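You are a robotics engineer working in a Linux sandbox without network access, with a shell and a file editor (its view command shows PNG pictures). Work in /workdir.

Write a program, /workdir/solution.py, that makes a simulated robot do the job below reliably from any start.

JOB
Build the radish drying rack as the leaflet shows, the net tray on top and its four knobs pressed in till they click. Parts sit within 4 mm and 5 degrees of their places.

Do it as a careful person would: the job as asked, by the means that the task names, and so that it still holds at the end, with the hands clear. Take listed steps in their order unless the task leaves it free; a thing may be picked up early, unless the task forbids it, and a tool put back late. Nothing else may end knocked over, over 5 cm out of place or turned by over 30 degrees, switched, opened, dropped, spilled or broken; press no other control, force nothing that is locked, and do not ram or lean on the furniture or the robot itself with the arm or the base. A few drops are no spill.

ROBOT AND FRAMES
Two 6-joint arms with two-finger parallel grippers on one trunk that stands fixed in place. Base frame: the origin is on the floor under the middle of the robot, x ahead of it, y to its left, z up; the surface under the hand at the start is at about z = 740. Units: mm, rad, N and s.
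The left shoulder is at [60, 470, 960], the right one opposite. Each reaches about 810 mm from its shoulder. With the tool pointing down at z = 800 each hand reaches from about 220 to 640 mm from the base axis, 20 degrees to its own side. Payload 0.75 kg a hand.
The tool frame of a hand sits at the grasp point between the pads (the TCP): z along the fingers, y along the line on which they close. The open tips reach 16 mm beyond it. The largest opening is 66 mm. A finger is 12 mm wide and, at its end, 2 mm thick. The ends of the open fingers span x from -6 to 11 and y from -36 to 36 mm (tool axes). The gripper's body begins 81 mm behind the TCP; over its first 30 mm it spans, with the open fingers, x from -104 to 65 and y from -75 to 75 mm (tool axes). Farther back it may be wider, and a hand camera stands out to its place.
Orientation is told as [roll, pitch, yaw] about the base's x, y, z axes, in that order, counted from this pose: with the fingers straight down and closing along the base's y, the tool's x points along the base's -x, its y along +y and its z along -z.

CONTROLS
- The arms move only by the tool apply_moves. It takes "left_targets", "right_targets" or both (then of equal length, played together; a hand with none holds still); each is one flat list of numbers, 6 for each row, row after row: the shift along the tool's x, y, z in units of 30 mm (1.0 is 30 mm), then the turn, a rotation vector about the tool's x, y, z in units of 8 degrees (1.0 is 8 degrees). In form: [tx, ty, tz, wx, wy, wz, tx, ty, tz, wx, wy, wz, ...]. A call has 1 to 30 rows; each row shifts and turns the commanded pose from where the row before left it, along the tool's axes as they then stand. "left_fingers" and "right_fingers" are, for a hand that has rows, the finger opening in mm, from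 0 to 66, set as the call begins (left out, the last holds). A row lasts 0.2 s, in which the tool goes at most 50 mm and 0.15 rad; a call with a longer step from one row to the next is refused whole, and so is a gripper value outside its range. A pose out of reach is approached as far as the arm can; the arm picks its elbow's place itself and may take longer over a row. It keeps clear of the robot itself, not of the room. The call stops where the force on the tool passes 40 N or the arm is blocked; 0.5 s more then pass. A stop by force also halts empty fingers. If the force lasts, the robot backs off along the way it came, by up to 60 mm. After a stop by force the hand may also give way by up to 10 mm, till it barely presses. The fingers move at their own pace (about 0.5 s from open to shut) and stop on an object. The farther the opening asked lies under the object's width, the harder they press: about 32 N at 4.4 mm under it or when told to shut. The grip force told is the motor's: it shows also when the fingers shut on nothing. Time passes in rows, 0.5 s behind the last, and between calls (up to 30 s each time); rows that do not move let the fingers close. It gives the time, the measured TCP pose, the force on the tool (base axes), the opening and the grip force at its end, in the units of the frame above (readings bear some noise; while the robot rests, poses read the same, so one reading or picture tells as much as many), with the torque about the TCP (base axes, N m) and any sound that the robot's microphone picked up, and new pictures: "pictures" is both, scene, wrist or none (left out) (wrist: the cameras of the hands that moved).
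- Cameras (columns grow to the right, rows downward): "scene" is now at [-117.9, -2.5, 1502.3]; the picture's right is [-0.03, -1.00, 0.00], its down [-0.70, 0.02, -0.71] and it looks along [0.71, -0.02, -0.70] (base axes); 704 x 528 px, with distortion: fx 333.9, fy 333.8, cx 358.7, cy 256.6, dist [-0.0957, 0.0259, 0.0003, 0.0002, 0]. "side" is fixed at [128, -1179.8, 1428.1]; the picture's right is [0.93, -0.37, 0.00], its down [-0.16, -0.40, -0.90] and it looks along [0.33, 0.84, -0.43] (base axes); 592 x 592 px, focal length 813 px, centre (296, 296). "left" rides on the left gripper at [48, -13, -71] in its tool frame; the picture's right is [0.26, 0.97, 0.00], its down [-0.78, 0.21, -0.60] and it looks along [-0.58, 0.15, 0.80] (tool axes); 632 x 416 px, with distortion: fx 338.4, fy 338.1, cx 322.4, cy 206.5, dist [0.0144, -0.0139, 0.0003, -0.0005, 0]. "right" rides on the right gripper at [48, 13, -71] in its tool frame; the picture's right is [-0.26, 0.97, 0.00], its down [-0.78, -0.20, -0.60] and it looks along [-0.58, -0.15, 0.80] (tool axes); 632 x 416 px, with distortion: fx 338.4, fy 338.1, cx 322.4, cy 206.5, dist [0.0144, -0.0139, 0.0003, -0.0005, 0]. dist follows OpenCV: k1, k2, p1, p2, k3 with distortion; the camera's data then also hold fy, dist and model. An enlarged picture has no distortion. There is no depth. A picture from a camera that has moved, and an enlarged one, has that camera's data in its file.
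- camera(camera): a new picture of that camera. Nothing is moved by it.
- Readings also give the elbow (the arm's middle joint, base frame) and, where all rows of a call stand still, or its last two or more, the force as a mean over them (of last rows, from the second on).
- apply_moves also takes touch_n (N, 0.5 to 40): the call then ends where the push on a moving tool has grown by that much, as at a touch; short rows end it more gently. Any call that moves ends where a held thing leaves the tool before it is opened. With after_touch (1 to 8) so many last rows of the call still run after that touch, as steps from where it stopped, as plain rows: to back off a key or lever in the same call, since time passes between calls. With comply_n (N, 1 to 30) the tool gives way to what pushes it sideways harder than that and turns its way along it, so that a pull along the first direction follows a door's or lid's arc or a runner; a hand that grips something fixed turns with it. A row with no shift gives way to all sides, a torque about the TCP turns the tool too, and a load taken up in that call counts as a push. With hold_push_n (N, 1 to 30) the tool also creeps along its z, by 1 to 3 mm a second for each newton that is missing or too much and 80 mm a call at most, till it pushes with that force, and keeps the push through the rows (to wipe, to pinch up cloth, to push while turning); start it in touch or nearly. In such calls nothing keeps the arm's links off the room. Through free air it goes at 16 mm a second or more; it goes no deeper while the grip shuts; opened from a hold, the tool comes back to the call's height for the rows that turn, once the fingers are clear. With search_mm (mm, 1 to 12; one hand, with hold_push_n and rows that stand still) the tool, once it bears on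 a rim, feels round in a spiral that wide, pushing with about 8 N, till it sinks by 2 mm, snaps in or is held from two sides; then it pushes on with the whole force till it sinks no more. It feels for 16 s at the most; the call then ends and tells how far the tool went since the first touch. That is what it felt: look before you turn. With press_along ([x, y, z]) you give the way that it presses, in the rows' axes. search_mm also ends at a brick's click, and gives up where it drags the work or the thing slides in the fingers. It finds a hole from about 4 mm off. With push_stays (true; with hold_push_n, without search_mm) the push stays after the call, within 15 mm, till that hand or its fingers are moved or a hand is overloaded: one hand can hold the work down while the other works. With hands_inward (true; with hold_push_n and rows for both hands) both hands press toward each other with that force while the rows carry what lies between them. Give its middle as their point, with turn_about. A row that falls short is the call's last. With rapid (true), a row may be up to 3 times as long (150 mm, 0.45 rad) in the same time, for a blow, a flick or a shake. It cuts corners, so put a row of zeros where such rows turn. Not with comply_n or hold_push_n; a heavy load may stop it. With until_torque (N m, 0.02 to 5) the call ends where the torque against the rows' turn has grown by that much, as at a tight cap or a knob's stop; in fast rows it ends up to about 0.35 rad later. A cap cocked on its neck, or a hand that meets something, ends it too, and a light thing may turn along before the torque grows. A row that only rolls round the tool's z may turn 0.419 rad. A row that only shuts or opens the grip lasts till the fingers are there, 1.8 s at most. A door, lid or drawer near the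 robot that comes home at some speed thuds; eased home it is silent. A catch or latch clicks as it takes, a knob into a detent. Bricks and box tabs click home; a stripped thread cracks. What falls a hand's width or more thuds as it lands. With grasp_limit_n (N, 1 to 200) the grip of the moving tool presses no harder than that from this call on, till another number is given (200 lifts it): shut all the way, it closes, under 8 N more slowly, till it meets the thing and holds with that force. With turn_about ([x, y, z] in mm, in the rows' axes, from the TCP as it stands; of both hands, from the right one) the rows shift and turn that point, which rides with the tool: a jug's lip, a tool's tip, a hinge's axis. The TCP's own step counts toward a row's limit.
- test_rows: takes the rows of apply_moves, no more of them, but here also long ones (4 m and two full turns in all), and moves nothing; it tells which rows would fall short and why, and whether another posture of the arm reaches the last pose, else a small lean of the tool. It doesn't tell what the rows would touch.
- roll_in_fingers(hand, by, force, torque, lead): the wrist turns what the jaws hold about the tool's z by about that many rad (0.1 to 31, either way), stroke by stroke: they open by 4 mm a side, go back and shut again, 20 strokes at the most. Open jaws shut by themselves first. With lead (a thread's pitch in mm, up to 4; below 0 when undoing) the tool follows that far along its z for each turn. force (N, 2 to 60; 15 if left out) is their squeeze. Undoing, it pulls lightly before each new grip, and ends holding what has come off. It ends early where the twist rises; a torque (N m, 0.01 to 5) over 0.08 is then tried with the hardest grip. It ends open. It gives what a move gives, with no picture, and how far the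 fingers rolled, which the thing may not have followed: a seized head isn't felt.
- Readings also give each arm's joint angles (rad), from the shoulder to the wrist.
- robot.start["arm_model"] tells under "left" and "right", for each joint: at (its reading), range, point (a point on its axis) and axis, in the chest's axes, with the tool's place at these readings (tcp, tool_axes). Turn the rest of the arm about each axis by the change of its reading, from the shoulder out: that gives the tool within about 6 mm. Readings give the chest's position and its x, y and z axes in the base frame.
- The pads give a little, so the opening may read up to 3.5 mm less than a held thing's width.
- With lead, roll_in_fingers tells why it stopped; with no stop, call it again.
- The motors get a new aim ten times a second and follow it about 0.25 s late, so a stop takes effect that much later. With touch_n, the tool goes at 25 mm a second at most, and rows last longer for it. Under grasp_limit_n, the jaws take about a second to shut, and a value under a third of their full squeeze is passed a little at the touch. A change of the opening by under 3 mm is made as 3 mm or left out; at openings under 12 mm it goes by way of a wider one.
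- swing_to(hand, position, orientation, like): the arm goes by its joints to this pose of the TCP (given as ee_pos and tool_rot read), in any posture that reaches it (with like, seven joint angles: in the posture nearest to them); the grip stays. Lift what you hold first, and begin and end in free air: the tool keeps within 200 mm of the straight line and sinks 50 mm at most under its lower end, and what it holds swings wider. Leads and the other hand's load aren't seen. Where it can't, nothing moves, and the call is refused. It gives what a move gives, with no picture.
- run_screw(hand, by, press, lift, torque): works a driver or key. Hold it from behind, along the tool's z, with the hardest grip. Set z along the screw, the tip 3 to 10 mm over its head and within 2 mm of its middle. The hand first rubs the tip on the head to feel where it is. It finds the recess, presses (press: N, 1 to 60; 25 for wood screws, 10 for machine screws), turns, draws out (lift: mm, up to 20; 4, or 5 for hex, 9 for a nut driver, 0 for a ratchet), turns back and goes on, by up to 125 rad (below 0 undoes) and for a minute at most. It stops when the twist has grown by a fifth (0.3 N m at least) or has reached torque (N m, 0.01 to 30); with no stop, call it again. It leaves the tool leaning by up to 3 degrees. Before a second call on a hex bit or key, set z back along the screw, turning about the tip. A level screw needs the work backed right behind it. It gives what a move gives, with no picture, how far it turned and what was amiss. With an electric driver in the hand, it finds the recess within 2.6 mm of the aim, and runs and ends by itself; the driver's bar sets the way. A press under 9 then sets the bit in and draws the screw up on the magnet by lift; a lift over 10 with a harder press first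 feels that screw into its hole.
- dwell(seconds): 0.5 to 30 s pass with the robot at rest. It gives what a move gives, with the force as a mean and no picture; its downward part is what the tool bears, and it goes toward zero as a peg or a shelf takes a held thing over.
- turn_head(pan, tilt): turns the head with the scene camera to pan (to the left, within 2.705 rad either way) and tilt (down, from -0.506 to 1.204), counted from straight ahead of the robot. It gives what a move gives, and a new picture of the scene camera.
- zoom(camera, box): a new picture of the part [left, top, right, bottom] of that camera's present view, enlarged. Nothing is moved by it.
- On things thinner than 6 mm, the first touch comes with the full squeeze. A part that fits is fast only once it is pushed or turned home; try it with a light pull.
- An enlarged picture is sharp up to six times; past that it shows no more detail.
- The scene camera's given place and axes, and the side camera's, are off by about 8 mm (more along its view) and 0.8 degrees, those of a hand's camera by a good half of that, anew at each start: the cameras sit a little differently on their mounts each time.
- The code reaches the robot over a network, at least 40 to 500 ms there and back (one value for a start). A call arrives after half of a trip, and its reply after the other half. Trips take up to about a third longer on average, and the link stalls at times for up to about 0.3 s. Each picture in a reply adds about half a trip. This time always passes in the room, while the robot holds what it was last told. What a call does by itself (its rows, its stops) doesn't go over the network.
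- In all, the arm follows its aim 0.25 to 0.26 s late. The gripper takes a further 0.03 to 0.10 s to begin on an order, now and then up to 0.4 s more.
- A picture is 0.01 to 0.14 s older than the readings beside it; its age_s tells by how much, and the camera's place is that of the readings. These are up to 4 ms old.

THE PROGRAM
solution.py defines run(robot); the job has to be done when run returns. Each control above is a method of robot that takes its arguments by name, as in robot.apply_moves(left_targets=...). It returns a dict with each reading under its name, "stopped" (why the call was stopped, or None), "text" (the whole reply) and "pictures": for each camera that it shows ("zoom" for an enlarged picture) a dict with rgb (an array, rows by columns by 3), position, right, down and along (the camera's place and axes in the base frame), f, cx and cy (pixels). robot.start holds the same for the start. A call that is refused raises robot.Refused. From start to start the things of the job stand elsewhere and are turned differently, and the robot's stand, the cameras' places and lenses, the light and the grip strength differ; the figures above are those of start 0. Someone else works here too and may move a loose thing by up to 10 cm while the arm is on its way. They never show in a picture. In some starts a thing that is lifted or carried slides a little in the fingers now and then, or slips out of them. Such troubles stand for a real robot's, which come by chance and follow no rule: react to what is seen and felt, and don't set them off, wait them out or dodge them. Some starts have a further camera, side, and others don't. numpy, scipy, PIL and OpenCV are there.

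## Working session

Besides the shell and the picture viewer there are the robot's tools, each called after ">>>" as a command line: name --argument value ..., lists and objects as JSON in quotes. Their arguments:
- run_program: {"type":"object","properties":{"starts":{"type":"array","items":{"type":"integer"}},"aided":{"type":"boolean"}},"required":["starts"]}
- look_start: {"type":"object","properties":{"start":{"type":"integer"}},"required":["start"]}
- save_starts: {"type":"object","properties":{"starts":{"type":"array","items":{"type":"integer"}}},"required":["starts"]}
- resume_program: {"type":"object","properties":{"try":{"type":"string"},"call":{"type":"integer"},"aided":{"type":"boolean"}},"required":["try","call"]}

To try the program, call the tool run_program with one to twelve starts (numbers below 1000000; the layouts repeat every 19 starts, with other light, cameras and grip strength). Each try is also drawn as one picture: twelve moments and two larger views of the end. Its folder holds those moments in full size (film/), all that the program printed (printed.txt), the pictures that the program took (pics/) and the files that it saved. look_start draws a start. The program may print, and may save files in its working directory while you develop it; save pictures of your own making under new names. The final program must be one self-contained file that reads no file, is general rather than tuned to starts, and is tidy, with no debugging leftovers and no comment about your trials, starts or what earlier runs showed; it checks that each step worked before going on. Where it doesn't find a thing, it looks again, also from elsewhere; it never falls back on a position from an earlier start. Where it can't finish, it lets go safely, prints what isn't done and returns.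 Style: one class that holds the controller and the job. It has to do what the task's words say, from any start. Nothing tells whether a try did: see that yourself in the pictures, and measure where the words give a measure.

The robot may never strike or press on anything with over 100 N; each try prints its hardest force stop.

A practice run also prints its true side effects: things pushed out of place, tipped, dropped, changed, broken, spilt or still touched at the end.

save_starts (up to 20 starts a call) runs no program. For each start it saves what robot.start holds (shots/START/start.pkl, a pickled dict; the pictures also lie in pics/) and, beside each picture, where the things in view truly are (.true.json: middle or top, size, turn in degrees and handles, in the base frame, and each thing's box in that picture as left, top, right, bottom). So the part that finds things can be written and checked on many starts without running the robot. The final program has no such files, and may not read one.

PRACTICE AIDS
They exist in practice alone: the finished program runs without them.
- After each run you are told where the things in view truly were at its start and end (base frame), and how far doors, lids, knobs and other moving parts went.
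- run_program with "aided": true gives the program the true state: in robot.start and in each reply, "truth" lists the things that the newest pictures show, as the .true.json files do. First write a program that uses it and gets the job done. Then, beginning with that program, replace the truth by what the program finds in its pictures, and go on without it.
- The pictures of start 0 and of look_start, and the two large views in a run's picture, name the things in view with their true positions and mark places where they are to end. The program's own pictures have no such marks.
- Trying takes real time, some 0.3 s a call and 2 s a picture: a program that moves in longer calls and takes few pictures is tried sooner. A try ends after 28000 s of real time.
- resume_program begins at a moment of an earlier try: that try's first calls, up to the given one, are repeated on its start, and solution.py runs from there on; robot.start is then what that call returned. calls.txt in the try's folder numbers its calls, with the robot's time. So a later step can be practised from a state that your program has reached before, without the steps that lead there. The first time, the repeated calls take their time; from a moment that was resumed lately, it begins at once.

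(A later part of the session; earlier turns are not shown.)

```bash
cd /workdir && sed -n 1,330p src/h_job.py
```

```text
# ---------------------------------------------------------------- the job

STEPS = ["drip tray", "lower posts", "slatted tray", "upper posts", "net tray", "knobs"]
COUNTS = {"post": 8, "knob": 4, "board": 2} | dict.fromkeys(TRAYS, 1)
WORKTOP = [(x, y, TABLE_Z) for x in (190, 800) for y in (-760, 760)] + [(600, 0, 1000)]
SITES = [pose((x, y, TABLE_Z), about_z(turn)) for x in range(440, 561, 20) for y in range(-260, 261, 15)
         for turn in np.radians(np.arange(0, 180, 15))]
LOOKOUTS = [(520, 330, -1.4), (330, 200, -0.3), (330, 420, 0.3), (560, 260, -0.7)]  # x, y, heading on the left side
TRAY_LOOKOUTS = [(20, 190, 0, 0, 0), (-110, 150, 0, 28, 0), (-20, 170, 0, 15, 80), (0, 190, 0, 30, 160),
                 (-20, 170, 0, 15, -80), (-40, 170, 1.3, 25, 0), (-40, 170, -1.3, 25, 0)]  # ahead, up, turn, tilt, roll
KNOB_PROUD = 2.3  # a knob that has not clicked stands this much above its seat


class RackBuilder:
    """Drives both arms and builds the rack. A step that goes wrong raises RuntimeError."""

    def __init__(self, robot):
        self.robot = robot
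        self.arms = [make_arm("left"), make_arm("right")]
        self.head, self.head_picture = frame(np.eye(4)), None
        self.lens = frame(np.eye(4), self.head)
        self.things, self.fence, self.table = [], np.zeros((0, 3)), None
        self.awkward, self.clicked, self.sounds = [], set(), ""
        self.site, self.surveyed, self.calibrated = None, False, False
        self.step, self.setbacks = 0, 0
        self.read(robot.start)
        for arm in self.arms:
            arm.aim = arm.q.copy()

    # ------------------------------------------------------------ moving

    def read(self, reply):
        self.sounds += str(reply.get("heard", ""))
        for arm in self.arms:
            arm.q = np.delete(reply[f"{arm.name}_joint angles"], 2) * arm.signs
            arm.width = reply[f"{arm.name}_gripper_width"]
            arm.force = np.array(reply[f"{arm.name}_ft_force"])
            arm.hand.T = hand_pose(arm, arm.q)
            for side, finger in zip((-1, 1), arm.fingers):
                finger.T = pose((0, side * arm.width / 2, 0))

    def send(self, arm, aims, opening=None, **options):
        """Takes the commanded pose through these joint aims."""
        aims = [q for a, b in zip([arm.aim] + aims, aims) for q in joint_line(a, b, 48, eased=False)]
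        if opening is not None:
            options[f"{arm.name}_fingers"] = opening
        for first in range(0, len(aims), 30):
            batch = aims[first:first + 30]
            options[f"{arm.name}_targets"] = rows_between([arm.aim] + batch).ravel().tolist()
            reply = self.robot.apply_moves(**options)
            self.read(reply)
            halted = reply["stopped"] or "out of reach" in reply["text"]
            arm.aim = arm.q.copy() if halted else batch[-1]
            if halted:
                arm.way, arm.sag = np.zeros(6), SAG.copy()
            if arm.held and arm.width < WIDTHS[arm.held.kind] / 2:
                self.things.remove(arm.held)
                lost, arm.held = arm.held, None
                raise RuntimeError(f"the {lost.kind} slipped out of the {arm.name} hand")
            if halted:
                raise RuntimeError(f"the {arm.name} arm stopped: {reply['stopped'] or 'out of reach'}")
        return reply

    def drive(self, arm, path, **options):
        """Moves the joints along a path through free air, each aimed ahead by its friction."""
        q, aims = arm.q, []
        for goal in path:
            arm.way = np.where(np.abs(goal - q) > 1e-4, np.sign(goal - q), arm.way)
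            q = goal
            aims.append(q + FRICTION * arm.way + arm.sag)
        self.send(arm, aims, **options)
        arm.sag += 0.5 * (q - arm.q)

    def slide(self, arm, point, goal, step=5.0, height_weight=1.0):
        """Takes a point of the hand straight to goal. The command only shifts, as small turns get lost."""
        start, first = carry(arm.hand.T, point), arm.q
        q, aims = arm.q, [arm.aim]
        count = int(np.linalg.norm(goal - start) / step) + 1
        for place in np.linspace(start, goal, count + 1)[1:]:
            aim = backward(shifted(forward(aims[-1]), shift_for(arm, q, arm.way, point, place, height_weight)))
            if aim is None:
                raise RuntimeError(f"the {arm.name} arm cannot reach")
            aim = aims[-1] + wrap(aim - aims[-1])
            moved, arm.way = give_way(arm.way, aim - aims[-1], FRICTION)
            q = q + moved
            aims.append(aim)
        self.send(arm, aims[1:])
        unforeseen = (np.abs(q - first) < 1e-4) & (np.abs(arm.q - first) > 0.0035)
        arm.way = np.where(unforeseen, np.sign(arm.q - first), arm.way)

    def settle(self, arm, point, goal, height=1.5, tries=5):
        """Brings a point of the hand onto goal, in height to within height; gives how far it stays above."""
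        for _ in range(tries):
            miss = goal - carry(arm.hand.T, point)
            if np.hypot(*miss[:2]) < 0.7 and abs(miss[2]) < height:
                break
            self.slide(arm, point, goal, 12, 0.7 / height)
        return (carry(arm.hand.T, point) - goal)[2]

    def lift(self, arm, point, by):
        """Raises a point of the hand straight up, the first part of the way with care."""
        start = carry(arm.hand.T, point)
        for height in (10, by):
            self.slide(arm, point, start + height * UP, 4)

    def square_up(self, arm, T, tolerance):
        """Turns the hand to T, first a little aside so that the last turn is large enough to be followed."""
        for _ in range(4):
            miss = rotation_vector(T[:3, :3] @ arm.hand.T[:3, :3].T)
            if np.linalg.norm(miss / np.radians(tolerance)) < 1:
                break
            goal = self.reach(arm, T)
            arm.sag = arm.aim - arm.q - FRICTION * arm.way
            self.drive(arm, [goal + (0, -0.004, 0, 0, 0.03, 0), goal])

    def reach(self, arm, T):
        q = joints_for(arm, T)
        if q is None:
            raise RuntimeError(f"the {arm.name} arm cannot reach")
        return q

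    def points(self, *left_out):
        return obstacles([thing for thing in self.things if thing not in left_out], self.fence)

    def travel(self, arm, T, **options):
        """Takes the hand to T, clear of everything."""
        arm.slack = np.eye(4)
        path = route(arm, self.reach(arm, T), self.points(arm.held))
        if path is None:
            raise RuntimeError(f"there is no free way for the {arm.name} arm")
        self.drive(arm, path, **options)

    def visit(self, arm, T):
        """Takes the empty hand to a lookout; tells whether there was room for it."""
        q = joints_for(arm, T, 0.05)
        if q is None or clearance(arm, q, self.points(), 66) < SAFE_GAP + 5:
            return False
        self.travel(arm, T, opening=66)
        return True

    def grip(self, arm, opening):
        self.send(arm, [arm.aim] * 2, opening=opening)

    def park(self, *arms):
        """Takes the arms out of each other's way and out of the head's view."""
        for arm in arms:
            T = pose((330, 640 * arm.side, 1060), leaning(0.56 * arm.side, 0))
            if arm.held:
                T = hand_pose(arm, raised(arm, np.r_[0.56 * arm.side, arm.q[1:]], 1060, 0))
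            if np.linalg.norm(place_of(arm.hand) - T[:3, 3]) < 40:
                continue
            if route(arm, self.reach(arm, T), self.points(arm.held)) is None:
                self.drive(arm, joint_line(arm.q, raised(arm, arm.q, place_of(arm.hand)[2] + 70, 0), 15))
            self.travel(arm, T)

    def make_way(self, arm):
        self.park(*(other for other in self.arms if other is not arm))

    # ------------------------------------------------------------ seeing

    def hand_view(self, arm):
        return make_view(self.send(arm, [arm.aim], pictures="wrist")["pictures"][arm.name], arm.camera)

    def head_view(self, points, lens):
        """A sharp view of the region round the points, put together from enlarged pictures."""
        picture = self.head_picture
        local = carry(inverse(self.head.T), points)
        pixels = picture["f"] * local[:, :2] / local[:, 2:] + (picture["cx"], picture["cy"])
        (left, top), (right, bottom) = np.clip([pixels.min(0) - 6, pixels.max(0) + 6], 0, picture["rgb"].shape[1::-1])
        cuts = np.linspace(left, right, int(0.7 * (right - left) / (bottom - top)) + 2)
        boxes = [(max(left, a - 4), top, min(right, b + 4), bottom) for a, b in zip(cuts, cuts[1:])]
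        tiles = [self.robot.zoom(camera="scene", box=[int(v) for v in box])["pictures"]["zoom"] for box in boxes]
        return make_view(stitch(tiles), lens)

    def turn_head(self, pan):
        self.head_picture = self.robot.turn_head(pan=pan, tilt=0.85)["pictures"]["scene"]
        self.head.T = camera_pose(self.head_picture)

    def calibrate_head(self):
        """Finds how the scene camera sits on its mount from the trays, which lie flat and are of known size."""
        self.turn_head(0.0)
        self.lens.T = np.eye(4)
        view, trays = balance(self.head_view(WORKTOP, self.lens)), []
        table = table_cells(view)[1]
        for kind in TRAYS[::-1]:
            tray = part(kind, seek_tray(view, trays, table, kind, 0))
            if agreement(fit([view], [tray], [(tray, spread(6, (1, 1, 3)))])[0])[0] > 0.55:
                trays.append(part(kind, pose((*tray.T[:2, 3], TABLE_Z), about_z(bearing(tray.T[:, 0])))))
        for _ in range(2):
            fit([view], trays, [(self.lens, spread(8, 0.8))] + [(t, leeway(t, 15, 3)) for t in trays], search=False)

    def missing(self, kind):
        return COUNTS[kind] - len(of_kind(self.things, kind))

    def gather(self, view, hands):
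        """Adds the posts and knobs that lie about in a view, as far as any are missing."""
        for kind in ("knob", "post"):
            for _ in range(self.missing(kind)):
                self.things += find_stray(view, self.things + hands, self.table, kind)

    def survey(self):
        """Finds all parts anew, and what else stands on the table."""
        self.park(*self.arms)
        held = [arm.held for arm in self.arms if arm.held]
        for pan in (0.0, 0.15, -0.15):
            self.turn_head(pan)
            view = balance(self.head_view(WORKTOP, self.lens))
            bare, table = table_cells(view)
            things = find_trays(view, table, [kind for kind in TRAYS if not of_kind(held, kind)])
            for _ in range(COUNTS["board"]):
                things += find_board(view, things, table)
            lacking = [kind for kind in TRAYS + ["board"] if len(of_kind(things + held, kind)) < COUNTS[kind]]
            if not lacking:
                break
        else:
            raise RuntimeError(f"the {lacking[0]} is not to be seen")
        foreign = clutter(view, things, bare)
        self.things, self.table, self.fence = things + held, table & ~foreign, fence_round(foreign)
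        self.gather(view, [])
        if not held:
            self.search_closely()
        self.awkward = [knob for knob in of_kind(self.things, "knob") if knob.parent is None]
        self.surveyed = True

    def search_closely(self):
        """Looks with the hand cameras, from several sides, for posts and knobs that the head cannot see."""
        for arm, (x, y, heading) in itertools.product(self.arms, LOOKOUTS):
            if self.calibrated and (self.missing("post") > 0 or self.missing("knob") > 0):
                self.make_way(arm)
                if self.visit(arm, pose((x, y * arm.side, 1050), leaning(heading * arm.side, 0))):
                    view = self.hand_view(arm)
                    fit([view], self.things + arm.fingers, [(arm.hand, spread(3, 0.6))], wanted=self.things)
                    self.gather(balance(view), arm.fingers)

    def calibrate_arm(self, arm, tray):
        """Finds where the camera sits on the hand, and the arm's errors, from pictures of a tray."""
        arm.sightings, arm.errors = [], np.zeros(18)
        heading = bearing(place_of(tray) - arm.shoulder)
        near = max(0.0, np.linalg.norm((place_of(tray) - arm.shoulder)[:2]) - 500)
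        for ahead, height, turn, tilt, roll in TRAY_LOOKOUTS:
            place = place_of(tray) + about_z(heading) @ (ahead - near, 0, height)
            if not self.visit(arm, pose(place, leaning(heading + turn, tilt, roll))):
                continue
            view = self.hand_view(arm)
            if not arm.sightings:
                for doubt in (spread((3, 3, 6), 0.4), spread(1, 0.3)):
                    fit([view], arm.fingers, [(arm.camera, doubt)])
            doubt = spread(*((14, 3.5), (8, 2.5), (5, 1.5))[min(len(arm.sightings), 2)])
            groups, left = fit([view], self.things + arm.fingers, [(arm.hand, doubt)], wanted=self.things)
            share, count = agreement(groups)
            if share > 0.7 and count > 60:
                arm.sightings.append((arm.q, arm.hand.T, left[0] + spread(0.5, 0.12)))
                learn_errors(arm)
            arm.hand.T = hand_pose(arm, arm.q)

    def calibrate(self):
        """Calibrates the head, then each arm over its nearest tray; again if that was moved meanwhile."""
        self.park(*self.arms)
        self.calibrate_head()
        self.survey()
        arms = self.arms
        for _ in range(3):
            trays = [min(of_kind(self.things, *TRAYS), key=lambda t: np.linalg.norm(place_of(t) - arm.shoulder))
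                     for arm in arms]
            for arm, tray in zip(arms, trays):
                self.make_way(arm)
                self.calibrate_arm(arm, tray)
            self.survey()
            arms = [arm for arm, tray in zip(arms, trays) if len(arm.sightings) < 4
                    or np.linalg.norm(place_of(of_kind(self.things, tray.kind)[0]) - place_of(tray)) > 3]
            if not arms:
                self.calibrated = True
                return self.search_closely()
        raise RuntimeError(f"the {arms[0].name} arm could not be calibrated")

    def check_hold(self, arm, view):
        """Sees how the load sits in the fingers; it may have slid or turned between them."""
        thing, hold, results = arm.held, arm.held.T, []
        for handicap, doubt in ((0, spread(2, 2)), (0.06, spread((7, 1.5, 7), (2, 12, 2)))):
            thing.parent, thing.T = frame(np.eye(4), arm.hand), hold
            groups, _ = fit([view], self.things + arm.fingers, [(thing.parent, doubt)], wanted=[thing])
            attach(thing, arm.hand)
            results.append((agreement(groups)[0] - handicap, thing.T))
        share, thing.T = max(results, key=lambda result: result[0])
        if share < 0.4:
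            raise RuntimeError(f"the {thing.kind} does not sit in the {arm.name} hand as it should")

    def look(self, arm, target, play=1.0):
        """Corrects from fresh pictures where the hand, its load and a target are; play scales the target's own doubt."""
        views = [self.hand_view(arm)]
        if arm.held:
            self.check_hold(arm, views[0])
        if target is None:
            return
        root = lineage(target)[-1]
        group = family(self.things, root)
        wanted, free = list(group), [(arm.hand, spread(1.5, 0.4)), (root, leeway(root, 5, 2))]
        if target is not root:
            free.append((target, play * spread((0.6, 0.6, 0.4), (0.4, 0.4, 0.3) if target.kind in TRAYS else (1.5, 1.5, 0))))
        if arm.held and arm.held.kind in TRAYS:
            lens = frame(np.eye(4), self.lens)
            views.append(self.head_view(skins([target, arm.held]), lens))
            wanted.append(arm.held)
            free += [(lens, spread(2, 0.1)), (arm.held, spread(0.5, 0.3))]
        groups, _ = fit(views, self.things + arm.fingers + [arm.body], free, wanted)
        if agreement(groups, group)[0] < 0.5 or agreement(groups, [target])[0] < 0.4:
            raise RuntimeError(f"the {target.kind} is not where it was")
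        arm.slack = inverse(modelled_pose(arm, arm.q, arm.errors)) @ arm.hand.T

    # ------------------------------------------------------------ handling

    def plan(self, thing, goal):
        for arm in self.arms:
            arm.slack = np.eye(4)
        points = self.points(thing)
        return best_move(takings(self.arms, thing, points), goal, points, min(1.0, 0.4 * self.setbacks))

    def take(self, arm, thing, hold):
        """Grips a thing so that it has the pose hold in the hand, and lifts it."""
        self.travel(arm, world(thing) @ inverse(hold) @ pose(-BACK_OFF * UP), opening=OPENINGS[thing.kind])
        self.look(arm, thing)
        T = world(thing) @ inverse(hold)
        self.square_up(arm, T @ pose((5 - BACK_OFF) * UP), 1.2)
        self.slide(arm, TCP, carry(T, -20 * UP), 10)
        self.slide(arm, TCP, T[:3, 3] + 2 * UP, 7)
        self.settle(arm, TCP, T[:3, 3], 1.0)
        self.grip(arm, 0)
        if not -3.5 < arm.width - WIDTHS[thing.kind] < 1.5 + 11 * abs(hold[1, 2]):
            raise RuntimeError(f"the {arm.name} hand did not get hold of the {thing.kind}")
        thing.origin, arm.held = world(thing), thing
```

```bash
cd /workdir && sed -n 331,610p src/h_job.py; cat dev/dbg.py dev/lib.py dev/c2.py
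```

```text
        attach(thing, arm.hand)
        self.lift(arm, carry(thing.T, foot(thing)), HOVER)

    def lower(self, arm, seat, goal):
        """Brings the load gently down to goal, a pose in the seat's frame; tells whether it got there."""
        thing = arm.held
        tray = thing.kind in TRAYS

        def target(height):
            return shifted(world(frame(goal, seat)), height * UP)

        def sink(height, *limits):
            return self.settle(arm, carry(thing.T, foot(thing)), carry(target(height), foot(thing)), *limits)

        self.square_up(arm, target(HOVER - 2) @ inverse(thing.T), (0.5, 0.5, 0.25) if tray else 0.5)
        self.slide(arm, carry(thing.T, foot(thing)), carry(target(17), foot(thing)), 4)
        sink(15)
        if tray:
            self.look(arm, seat)
            sink(15)
        if all(sink(height, 0.8, 3) < 4 for height in (9, 6, 3)):
            sink(0.5, 0.8, 3)
            self.look(arm, seat)
            if angle_between(world(thing)[:3, 2], target(0)[:3, 2]) < 2 and sink(-0.3, 0.8, 2) < 2:
                return True
        self.lift(arm, carry(thing.T, foot(thing)), HOVER - (world(thing) - target(0))[2, 3])
        return False

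    def leave(self, arm, seat, goal):
        """Leaves the load at goal, a pose in the frame of seat (None: on the table), and checks that it sits there."""
        thing = arm.held
        for _ in range(5):
            arm.slack, hold = np.eye(4), thing.T
            T = best_leaving(arm, thing.kind, hold, world(frame(goal, seat)), self.points(thing))[1]
            if T is None:
                raise RuntimeError(f"the {thing.kind} cannot be set down as it is held")
            goal = inverse(world(frame(np.eye(4), seat))) @ T @ hold
            self.travel(arm, shifted(T, HOVER * UP))
            self.look(arm, seat)
            if angle_between(hold[:3, 2], thing.T[:3, 2]) < 5 and self.lower(arm, seat, goal):
                break
        else:
            raise RuntimeError(f"the {thing.kind} does not go into its place")
        arm.held, thing.parent, thing.T = None, seat, goal
        self.grip(arm, OPENINGS[thing.kind])
        self.slide(arm, TCP, carry(arm.hand.T, -BACK_OFF * UP), 10)
        self.look(arm, thing, 4.0)
        off = inverse(goal) @ thing.T
        if seat and (np.linalg.norm(off[:3, 3]) > 3 or angle_between(off[:3, 2], UP) > (2 if thing.kind in TRAYS else 4)):
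            attach(thing, None)

    def move(self, plan, seat, goal):
        if plan.cost == np.inf:
            raise RuntimeError("a part cannot be brought to its place")
        self.make_way(plan.arm)
        if not plan.arm.held:
            self.take(plan.arm, plan.thing, plan.hold)
        self.leave(plan.arm, seat, goal)

    def press(self, knob):
        """Presses a knob down with the shut fingers, ever harder, till it clicks; then checks its height."""
        points, options = self.points(knob), []
        for arm, tilt in itertools.product(self.arms, (0, 8, 16, 24, 32, 40)):
            arm.slack = np.eye(4)
            top = carry(world(knob), KNOB_HEAD * UP)
            poses = [pose(top) @ spin @ pose(turn=leaning(0, tilt)) @ pose(-FINGERTIP) for spin in SPINS]
            cost, T = best_station(arm, poses, points, 0)
            options.append((cost + tilt / 25 + np.linalg.norm(place_of(arm.hand) - top) / 2000, arm, T))
        _, arm, T = min(options, key=lambda option: option[0])
        if T is None:
            raise RuntimeError("a knob cannot be reached from above")
        self.make_way(arm)
        self.travel(arm, shifted(T, HOVER * UP), opening=30)
        self.look(arm, knob, 2.0)
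        self.grip(arm, 0)
        top = carry(world(knob), KNOB_HEAD * UP)
        self.slide(arm, FINGERTIP, top + 5 * UP, 4)
        self.settle(arm, FINGERTIP, top + 2 * UP, 1.0)
        self.sounds, aims, motion = "", [arm.aim], jacobian(arm.q)
        trim = np.zeros(3)
        for push in np.arange(4, 52, 3.5):
            aims.append(aims[0] - push * motion[2] / STIFFNESS + np.linalg.inv(motion)[:, :3] @ trim)
            self.send(arm, aims[-1:])
            trim += 0.7 * (top - carry(arm.hand.T, FINGERTIP)) * (1, 1, 0)
            if "snap" in self.sounds or arm.force[2] > 35.5:
                break
        self.send(arm, aims[::-1])
        self.lift(arm, FINGERTIP, HOVER)
        self.grip(arm, 30)
        self.look(arm, knob, 4.0)
        if "snap" not in self.sounds and knob.T[2, 3] > TRAY_HEIGHT + KNOB_PROUD / 3:
            raise RuntimeError("a knob does not click")

    # ------------------------------------------------------------ building

    def loose(self, kind):
        """The parts of a kind that are not in the rack: one that is in a hand, or else all."""
        held = of_kind([arm.held for arm in self.arms if arm.held], kind)
        return held or [thing for thing in of_kind(self.things, kind) if lineage(thing)[-1].kind != TRAYS[0]]

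    def choose_site(self, base, knob_cost):
        """A pose for the rack that both arms reach well, if possible where its base stands now."""
        knobs, trays = self.loose("knob"), of_kind(self.things, *TRAYS)
        around = np.r_[self.fence, skins(of_kind(self.things, "board", *TRAYS[1:]))]
        around = around[np.unique(np.round(around[:, :2] / 6), axis=0, return_index=True)[1]]
        options = [(1.5, T) for T in SITES]
        if base.parent is None and abs(base.T[2, 3] - TABLE_Z) < 2:
            options.append((0.0, base.T))
        places = [place_of(knob)[None] for knob in knobs]
        options = [(cost + site_cost(self.arms, T, around) + sum(knob_cost for p in places if gap_around(T, p) < 28), T)
                   for cost, T in options]
        ways = {tray.kind: takings(self.arms, tray, self.points(tray, *knobs)) for tray in trays}
        points, best = self.points(*knobs, *trays), (np.inf, None)
        for cost, T in sorted(options, key=lambda option: option[0]):
            if cost >= best[0]:
                break
            for more in building_costs(self.arms, T, {k: ways[k] for k in TRAYS[T is base.T:]}, points):
                cost += max(0, more - 3)
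                if cost >= best[0]:
                    break
            else:
                best = (cost, T)
        if best[1] is None:
            raise RuntimeError("there is no room for the rack")
        return best[1]

    def lay_aside(self, thing, goals, later, cost):
        """Lays a post or knob where it can be taken to a goal at less than this cost, among the later things."""
        now, then = self.points(thing), obstacles([other for other in later if other is not thing], self.fence)
        ways, eye = takings(self.arms, thing, now), place_of(self.lens)
        spots = PLAN[::5, ::5][~grown(~self.table, 50)[::5, ::5]]
        room = KDTree(np.r_[now, then][:, :2]).query(spots)[0]
        spots = np.c_[spots, np.full(len(spots), TABLE_Z + WIDTHS[thing.kind] / 2)]
        seen = cast(later + self.things, eye, unit(spots - eye))[3] < 0
        reach = np.min([np.linalg.norm((spots - arm.shoulder)[:, :2], axis=1) for arm in self.arms], axis=0)
        order = np.abs(reach - 400) / 100 + 100 / (room + 1) + np.linalg.norm(spots - place_of(thing), axis=1) / 400
        spots = [spots[k] for k in np.argsort(order) if room[k] > 45 and seen[k] and reach[k] < 620]
        while spots and ways:
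            for T in [laid(spots[0], heading) for heading in np.radians((180, 90, -90, 0))]:
                plan = best_move(ways, T, now)
                onward = takings(self.arms, part(thing.kind, T), then) if plan.cost < np.inf else []
                if any(best_move(onward, goal, then).cost < cost for goal in goals):
                    self.move(plan, None, T)
                    return True
            spots = [spot for spot in spots if np.linalg.norm(spot - spots[0]) > 90]
        return False

    def free_a_knob(self):
        """Lays aside one knob that the rack would stand on, hide or put out of reach; tells whether it did."""
        built, eye = rack(self.site, len(TRAYS)), place_of(self.lens)
        later = built + of_kind(self.things, "board", "knob")
        goals = [world(built[-1]) @ pose(corner) for corner in CORNERS]
        for knob in list(self.awkward):
            points = obstacles([thing for thing in later if thing is not knob], self.fence)
            hidden = cast(built, eye, unit(place_of(knob) - eye)[None])[3][0] >= 0
            ways = [] if hidden else takings(self.arms, knob, points)
            if any(best_move(ways, goal, points).cost < FAIR_COST + 1 for goal in goals):
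                self.awkward.remove(knob)
            elif self.lay_aside(knob, goals, later, FAIR_COST):
                self.awkward.remove(knob)
                return True
        return False

    def set_base(self, base):
        """Sets the drip tray where the rack can be built."""
        self.site = self.choose_site(base, np.inf)
        if self.site is not base.T:
            self.move(self.plan(base, self.site), None, self.site)
            self.surveyed = False

    def delay(self, thing, shoulder):
        """Orders posts or knobs: stray ones first, then those that bar the way to a knob, then the nearest."""
        barring = any(np.linalg.norm(place_of(knob) - place_of(thing)) < 130 for knob in self.awkward)
        return np.linalg.norm(place_of(thing) - shoulder) + 1000 * (thing.parent is not None) - 150 * barring

    def fill_corner(self, tray, corners):
        """Puts a post or knob into one of these corners of a tray, or lays one ready for that."""
        kind, options = fastener(tray), []
        for corner in corners:
            goal = pose(corner + KNOB_PROUD * (kind == "knob") * UP)
            shoulder = self.arms[not any(corner is left for left in ordered_corners(tray)[:2])].shoulder
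            for thing in sorted(self.loose(kind), key=lambda t: self.delay(t, shoulder)):
                plan = self.plan(thing, world(tray) @ goal)
                if plan.cost < FAIR_COST:
                    return self.move(plan, tray, goal)
                options.append((plan, goal))
        if not options:
            raise RuntimeError(f"a {kind} is not to be found")
        plan, goal = min(options, key=lambda option: option[0].cost)
        for thing in self.loose(kind) if plan.cost > FAIR_COST + 3 else []:
            if self.lay_aside(thing, [world(tray) @ pose(c) for c in corners], self.things, min(plan.cost - 2, 2 * FAIR_COST)):
                return
        self.move(plan, tray, goal)

    def stack(self, below):
        """Sets the next tray on the four posts."""
        tray = self.loose(TRAYS[TRAYS.index(below.kind) + 1])[0]
        self.move(self.plan(tray, world(below) @ pose(TIER * UP)), below, pose(TIER * UP))
        self.surveyed = tray.parent is None

    def advance(self):
        """Does the next thing that the leaflet asks for; tells whether anything was left to do."""
        if not self.calibrated:
            self.calibrate()
        if not self.surveyed:
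            self.survey()
        base = of_kind(self.things, TRAYS[0])[0]
        built = family(self.things, base)
        top = max(of_kind(built, *TRAYS), key=lambda tray: TRAYS.index(tray.kind))
        held = [arm.held.kind for arm in self.arms if arm.held]
        settled = len(built) > 1 or "post" in held or (self.site is not None and same_stand(self.site, world(base)))
        self.site = world(base) if settled else self.choose_site(base, 0.3)
        if top.kind != TRAYS[-1] and not held and self.free_a_knob():
            return True
        if not settled and "knob" not in held:
            self.set_base(base)
            return True
        corners = ordered_corners(top)
        filled = [[t for t in built if t.parent is top and np.linalg.norm(t.T[:3, 3] - c) < 10] for c in corners]
        empty = [corner for corner, there in zip(corners, filled) if not there]
        self.step = min(1 + 2 * TRAYS.index(top.kind) + (not empty), len(STEPS) - 1)
        if held == ["knob"] and top.kind != TRAYS[-1]:
            self.put_back()
        elif top.kind == TRAYS[-1]:
            self.clicked &= {k for k in range(4) if filled[k]}
            waiting = [k for k in range(4) if filled[k] and k not in self.clicked]
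            if waiting and not held:
                self.press(filled[waiting[0]][0])
                self.clicked.add(waiting[0])
                self.surveyed = len(self.clicked) < 4
            elif empty:
                self.fill_corner(top, empty)
            else:
                return False
        elif empty:
            self.fill_corner(top, empty)
        else:
            self.stack(top)
        return True

    def put_back(self):
        """Leaves what a hand holds where it was taken from."""
        for arm in self.arms:
            if arm.held:
                self.leave(arm, None, arm.held.origin)

    def get_clear(self):
        """Opens the empty hands and takes the arms away."""
        for arm in self.arms:
            if not arm.held and arm.width < 27:
                self.grip(arm, 40)
        self.park(*self.arms)

    def work(self):
        """Builds the rack; after each trouble it looks at everything again."""
        trouble = "it takes too many steps"
        for _ in range(90):
            try:
                if self.setbacks and not self.surveyed:
                    self.get_clear()
                if not self.advance():
                    print("The rack is built and its four knobs have clicked.")
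                    return
                self.setbacks = 0
            except (RuntimeError, self.robot.Refused) as error:
                self.surveyed, self.setbacks = False, self.setbacks + 1
                if self.setbacks > 5:
                    trouble = error
                    break
        for ending in (self.put_back, self.get_clear):
            with contextlib.suppress(RuntimeError, self.robot.Refused):
                ending()
        print(f"Not done: {', '.join(STEPS[self.step:])} ({trouble}).")


def run(robot):
    RackBuilder(robot).work()
import pickle,time,traceback
np.set_printoptions(precision=1,suppress=True,linewidth=200)
def deg(x): return np.round(np.r_[x[:3],np.degrees(x[3:])],2)
class Log:
    def __init__(s,robot): s.robot=robot;s.log=[('start',{},robot.start)];s.start=robot.start;s.Refused=robot.Refused;s.truth=robot.start.get('truth');s.t=0
    def __getattr__(s,n):
        def f(**k):
            r=getattr(s.robot,n)(**k);s.log.append((n,k,r))
            if r.get('truth'): s.truth=r['truth']
            s.t=r.get('t',s.t)
            return r
        return f
    def save(s): pickle.dump(s.log,open('log.pkl','wb'))
LOG=open('dbg.txt','w')
def say(*a,**k):
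    print(*a,*[f'{n}={np.round(v,2) if not isinstance(v,str) else v}' for n,v in k.items()],file=LOG,flush=True)
def draw(view,groups,scale=1.5):
    im=cv2.resize(view.rgb.clip(0,255).astype(np.uint8),None,fx=scale,fy=scale,interpolation=cv2.INTER_CUBIC)
    for g in groups:
        if g.view is not view: continue
        ok=(g.weight>0)&(np.abs(edge_gaps(g))<1.3) if hasattr(g,'weight') else np.ones(len(g.points),bool)
        for p,o in zip(edge_pixels(g),ok):
            cv2.circle(im,tuple(int(x) for x in np.round(((p+.5)*scale-.5)*16)),14,(0,255,0) if o else (255,0,255),-1,cv2.LINE_AA,4)
    return im
def _note(self,tag,view=None,groups=(),**k):
    n=len(self.robot.log)-1
    say(f'[{n} {self.robot.t:.0f}s] {tag}',**k)
    if view is not None: cv2.imwrite(f'fit_{n:03d}_{tag.replace(" ","_")}.jpg',draw(view,groups)[...,::-1])
RackBuilder.note=_note
import glob,time,pickle,json,sys
for _p in sorted(glob.glob('/workdir/src/*.py')): exec(compile(open(_p).read(),_p,'exec'))
np.set_printoptions(precision=2,suppress=True,linewidth=170)
def draw(view,groups,scale=2):
    im=cv2.resize(view.rgb.clip(0,255).astype(np.uint8),None,fx=scale,fy=scale,interpolation=cv2.INTER_CUBIC)
    for g in groups:
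        if g.view is not view: continue
        ok=(g.weight>0)&(np.abs(edge_gaps(g))<1.3) if hasattr(g,'weight') else np.ones(len(g.points),bool)
        for p,o in zip(edge_pixels(g),ok):
            cv2.circle(im,tuple(int(x) for x in np.round(((p+.5)*scale-.5)*16)),14 if scale<3 else 24,(0,255,0) if o else (255,0,255),-1,cv2.LINE_AA,4)
    return im
def mont(ims,n,path,scale=1):
    h=max(i.shape[0] for i in ims);w=max(i.shape[1] for i in ims)
    ims=[np.pad(i,((0,h-i.shape[0]),(0,w-i.shape[1]),(0,0))) for i in ims]
    while len(ims)%n: ims.append(ims[0]*0)
    m=np.vstack([np.hstack(ims[i:i+n]) for i in range(0,len(ims),n)])
    if scale!=1: m=cv2.resize(m,None,fx=scale,fy=scale,interpolation=cv2.INTER_AREA if scale<1 else cv2.INTER_CUBIC)
    cv2.imwrite(path,m[...,::-1])
def truth_things(T):
    out=[];seen=set()
    for t in T:
        c=np.array(t['centre']);a=np.radians(t['yaw']);n=t['name']
        if (n,tuple(c)) in seen: continue
        seen.add((n,tuple(c)))
        if 'tray' in n: out.append(part(n,pose(c-[0,0,16],about_z(a))))
        elif 'knob' in n:
            R=about_z(a+np.pi)@about_y(np.pi/2);out.append(part('knob',pose(c-4.5*R[:,2],R)))
    P=np.array(sorted({tuple(t['centre']) for t in T if 'post' in t['name']}));dy=[o for o in out if o.kind=='drip tray'][0].T[1,3]
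    for side in (P[P[:,1]>dy],P[P[:,1]<dy]):
        if len(side)<4: continue
        d=unit(side[-1]-side[0]);c=side.mean(0)-48*d
        b=part('board',pose([c[0],c[1],740],about_z(bearing(d))));out.append(b)
        for k in range(2,6): out.append(part('post',pose(HOLES[k]),b))
    return out
def shot(s):
    r=pickle.load(open(f'/workdir/shots/{s}/start.pkl','rb'));T=[]
    for f in sorted(glob.glob(f'/workdir/shots/{s}/pics/*.true.json')):
        t=json.load(open(f));T+=t if isinstance(t,list) else t['things']
    return r,truth_things(T)
class X(RackBuilder):
    def work(s):
        s.park(*s.arms);s.calibrate_head();s.survey()
        pickle.dump({k:v for k,v in s.__dict__.items() if k!='robot'},open('state.pkl','wb'))
        print({k:s.missing(k) for k in COUNTS if s.missing(k)} or 'all found')
def run(robot):
    rb=Log(robot)
    try: X(rb).work()
    except Exception: say(traceback.format_exc());print(traceback.format_exc())
    finally: rb.save()
```

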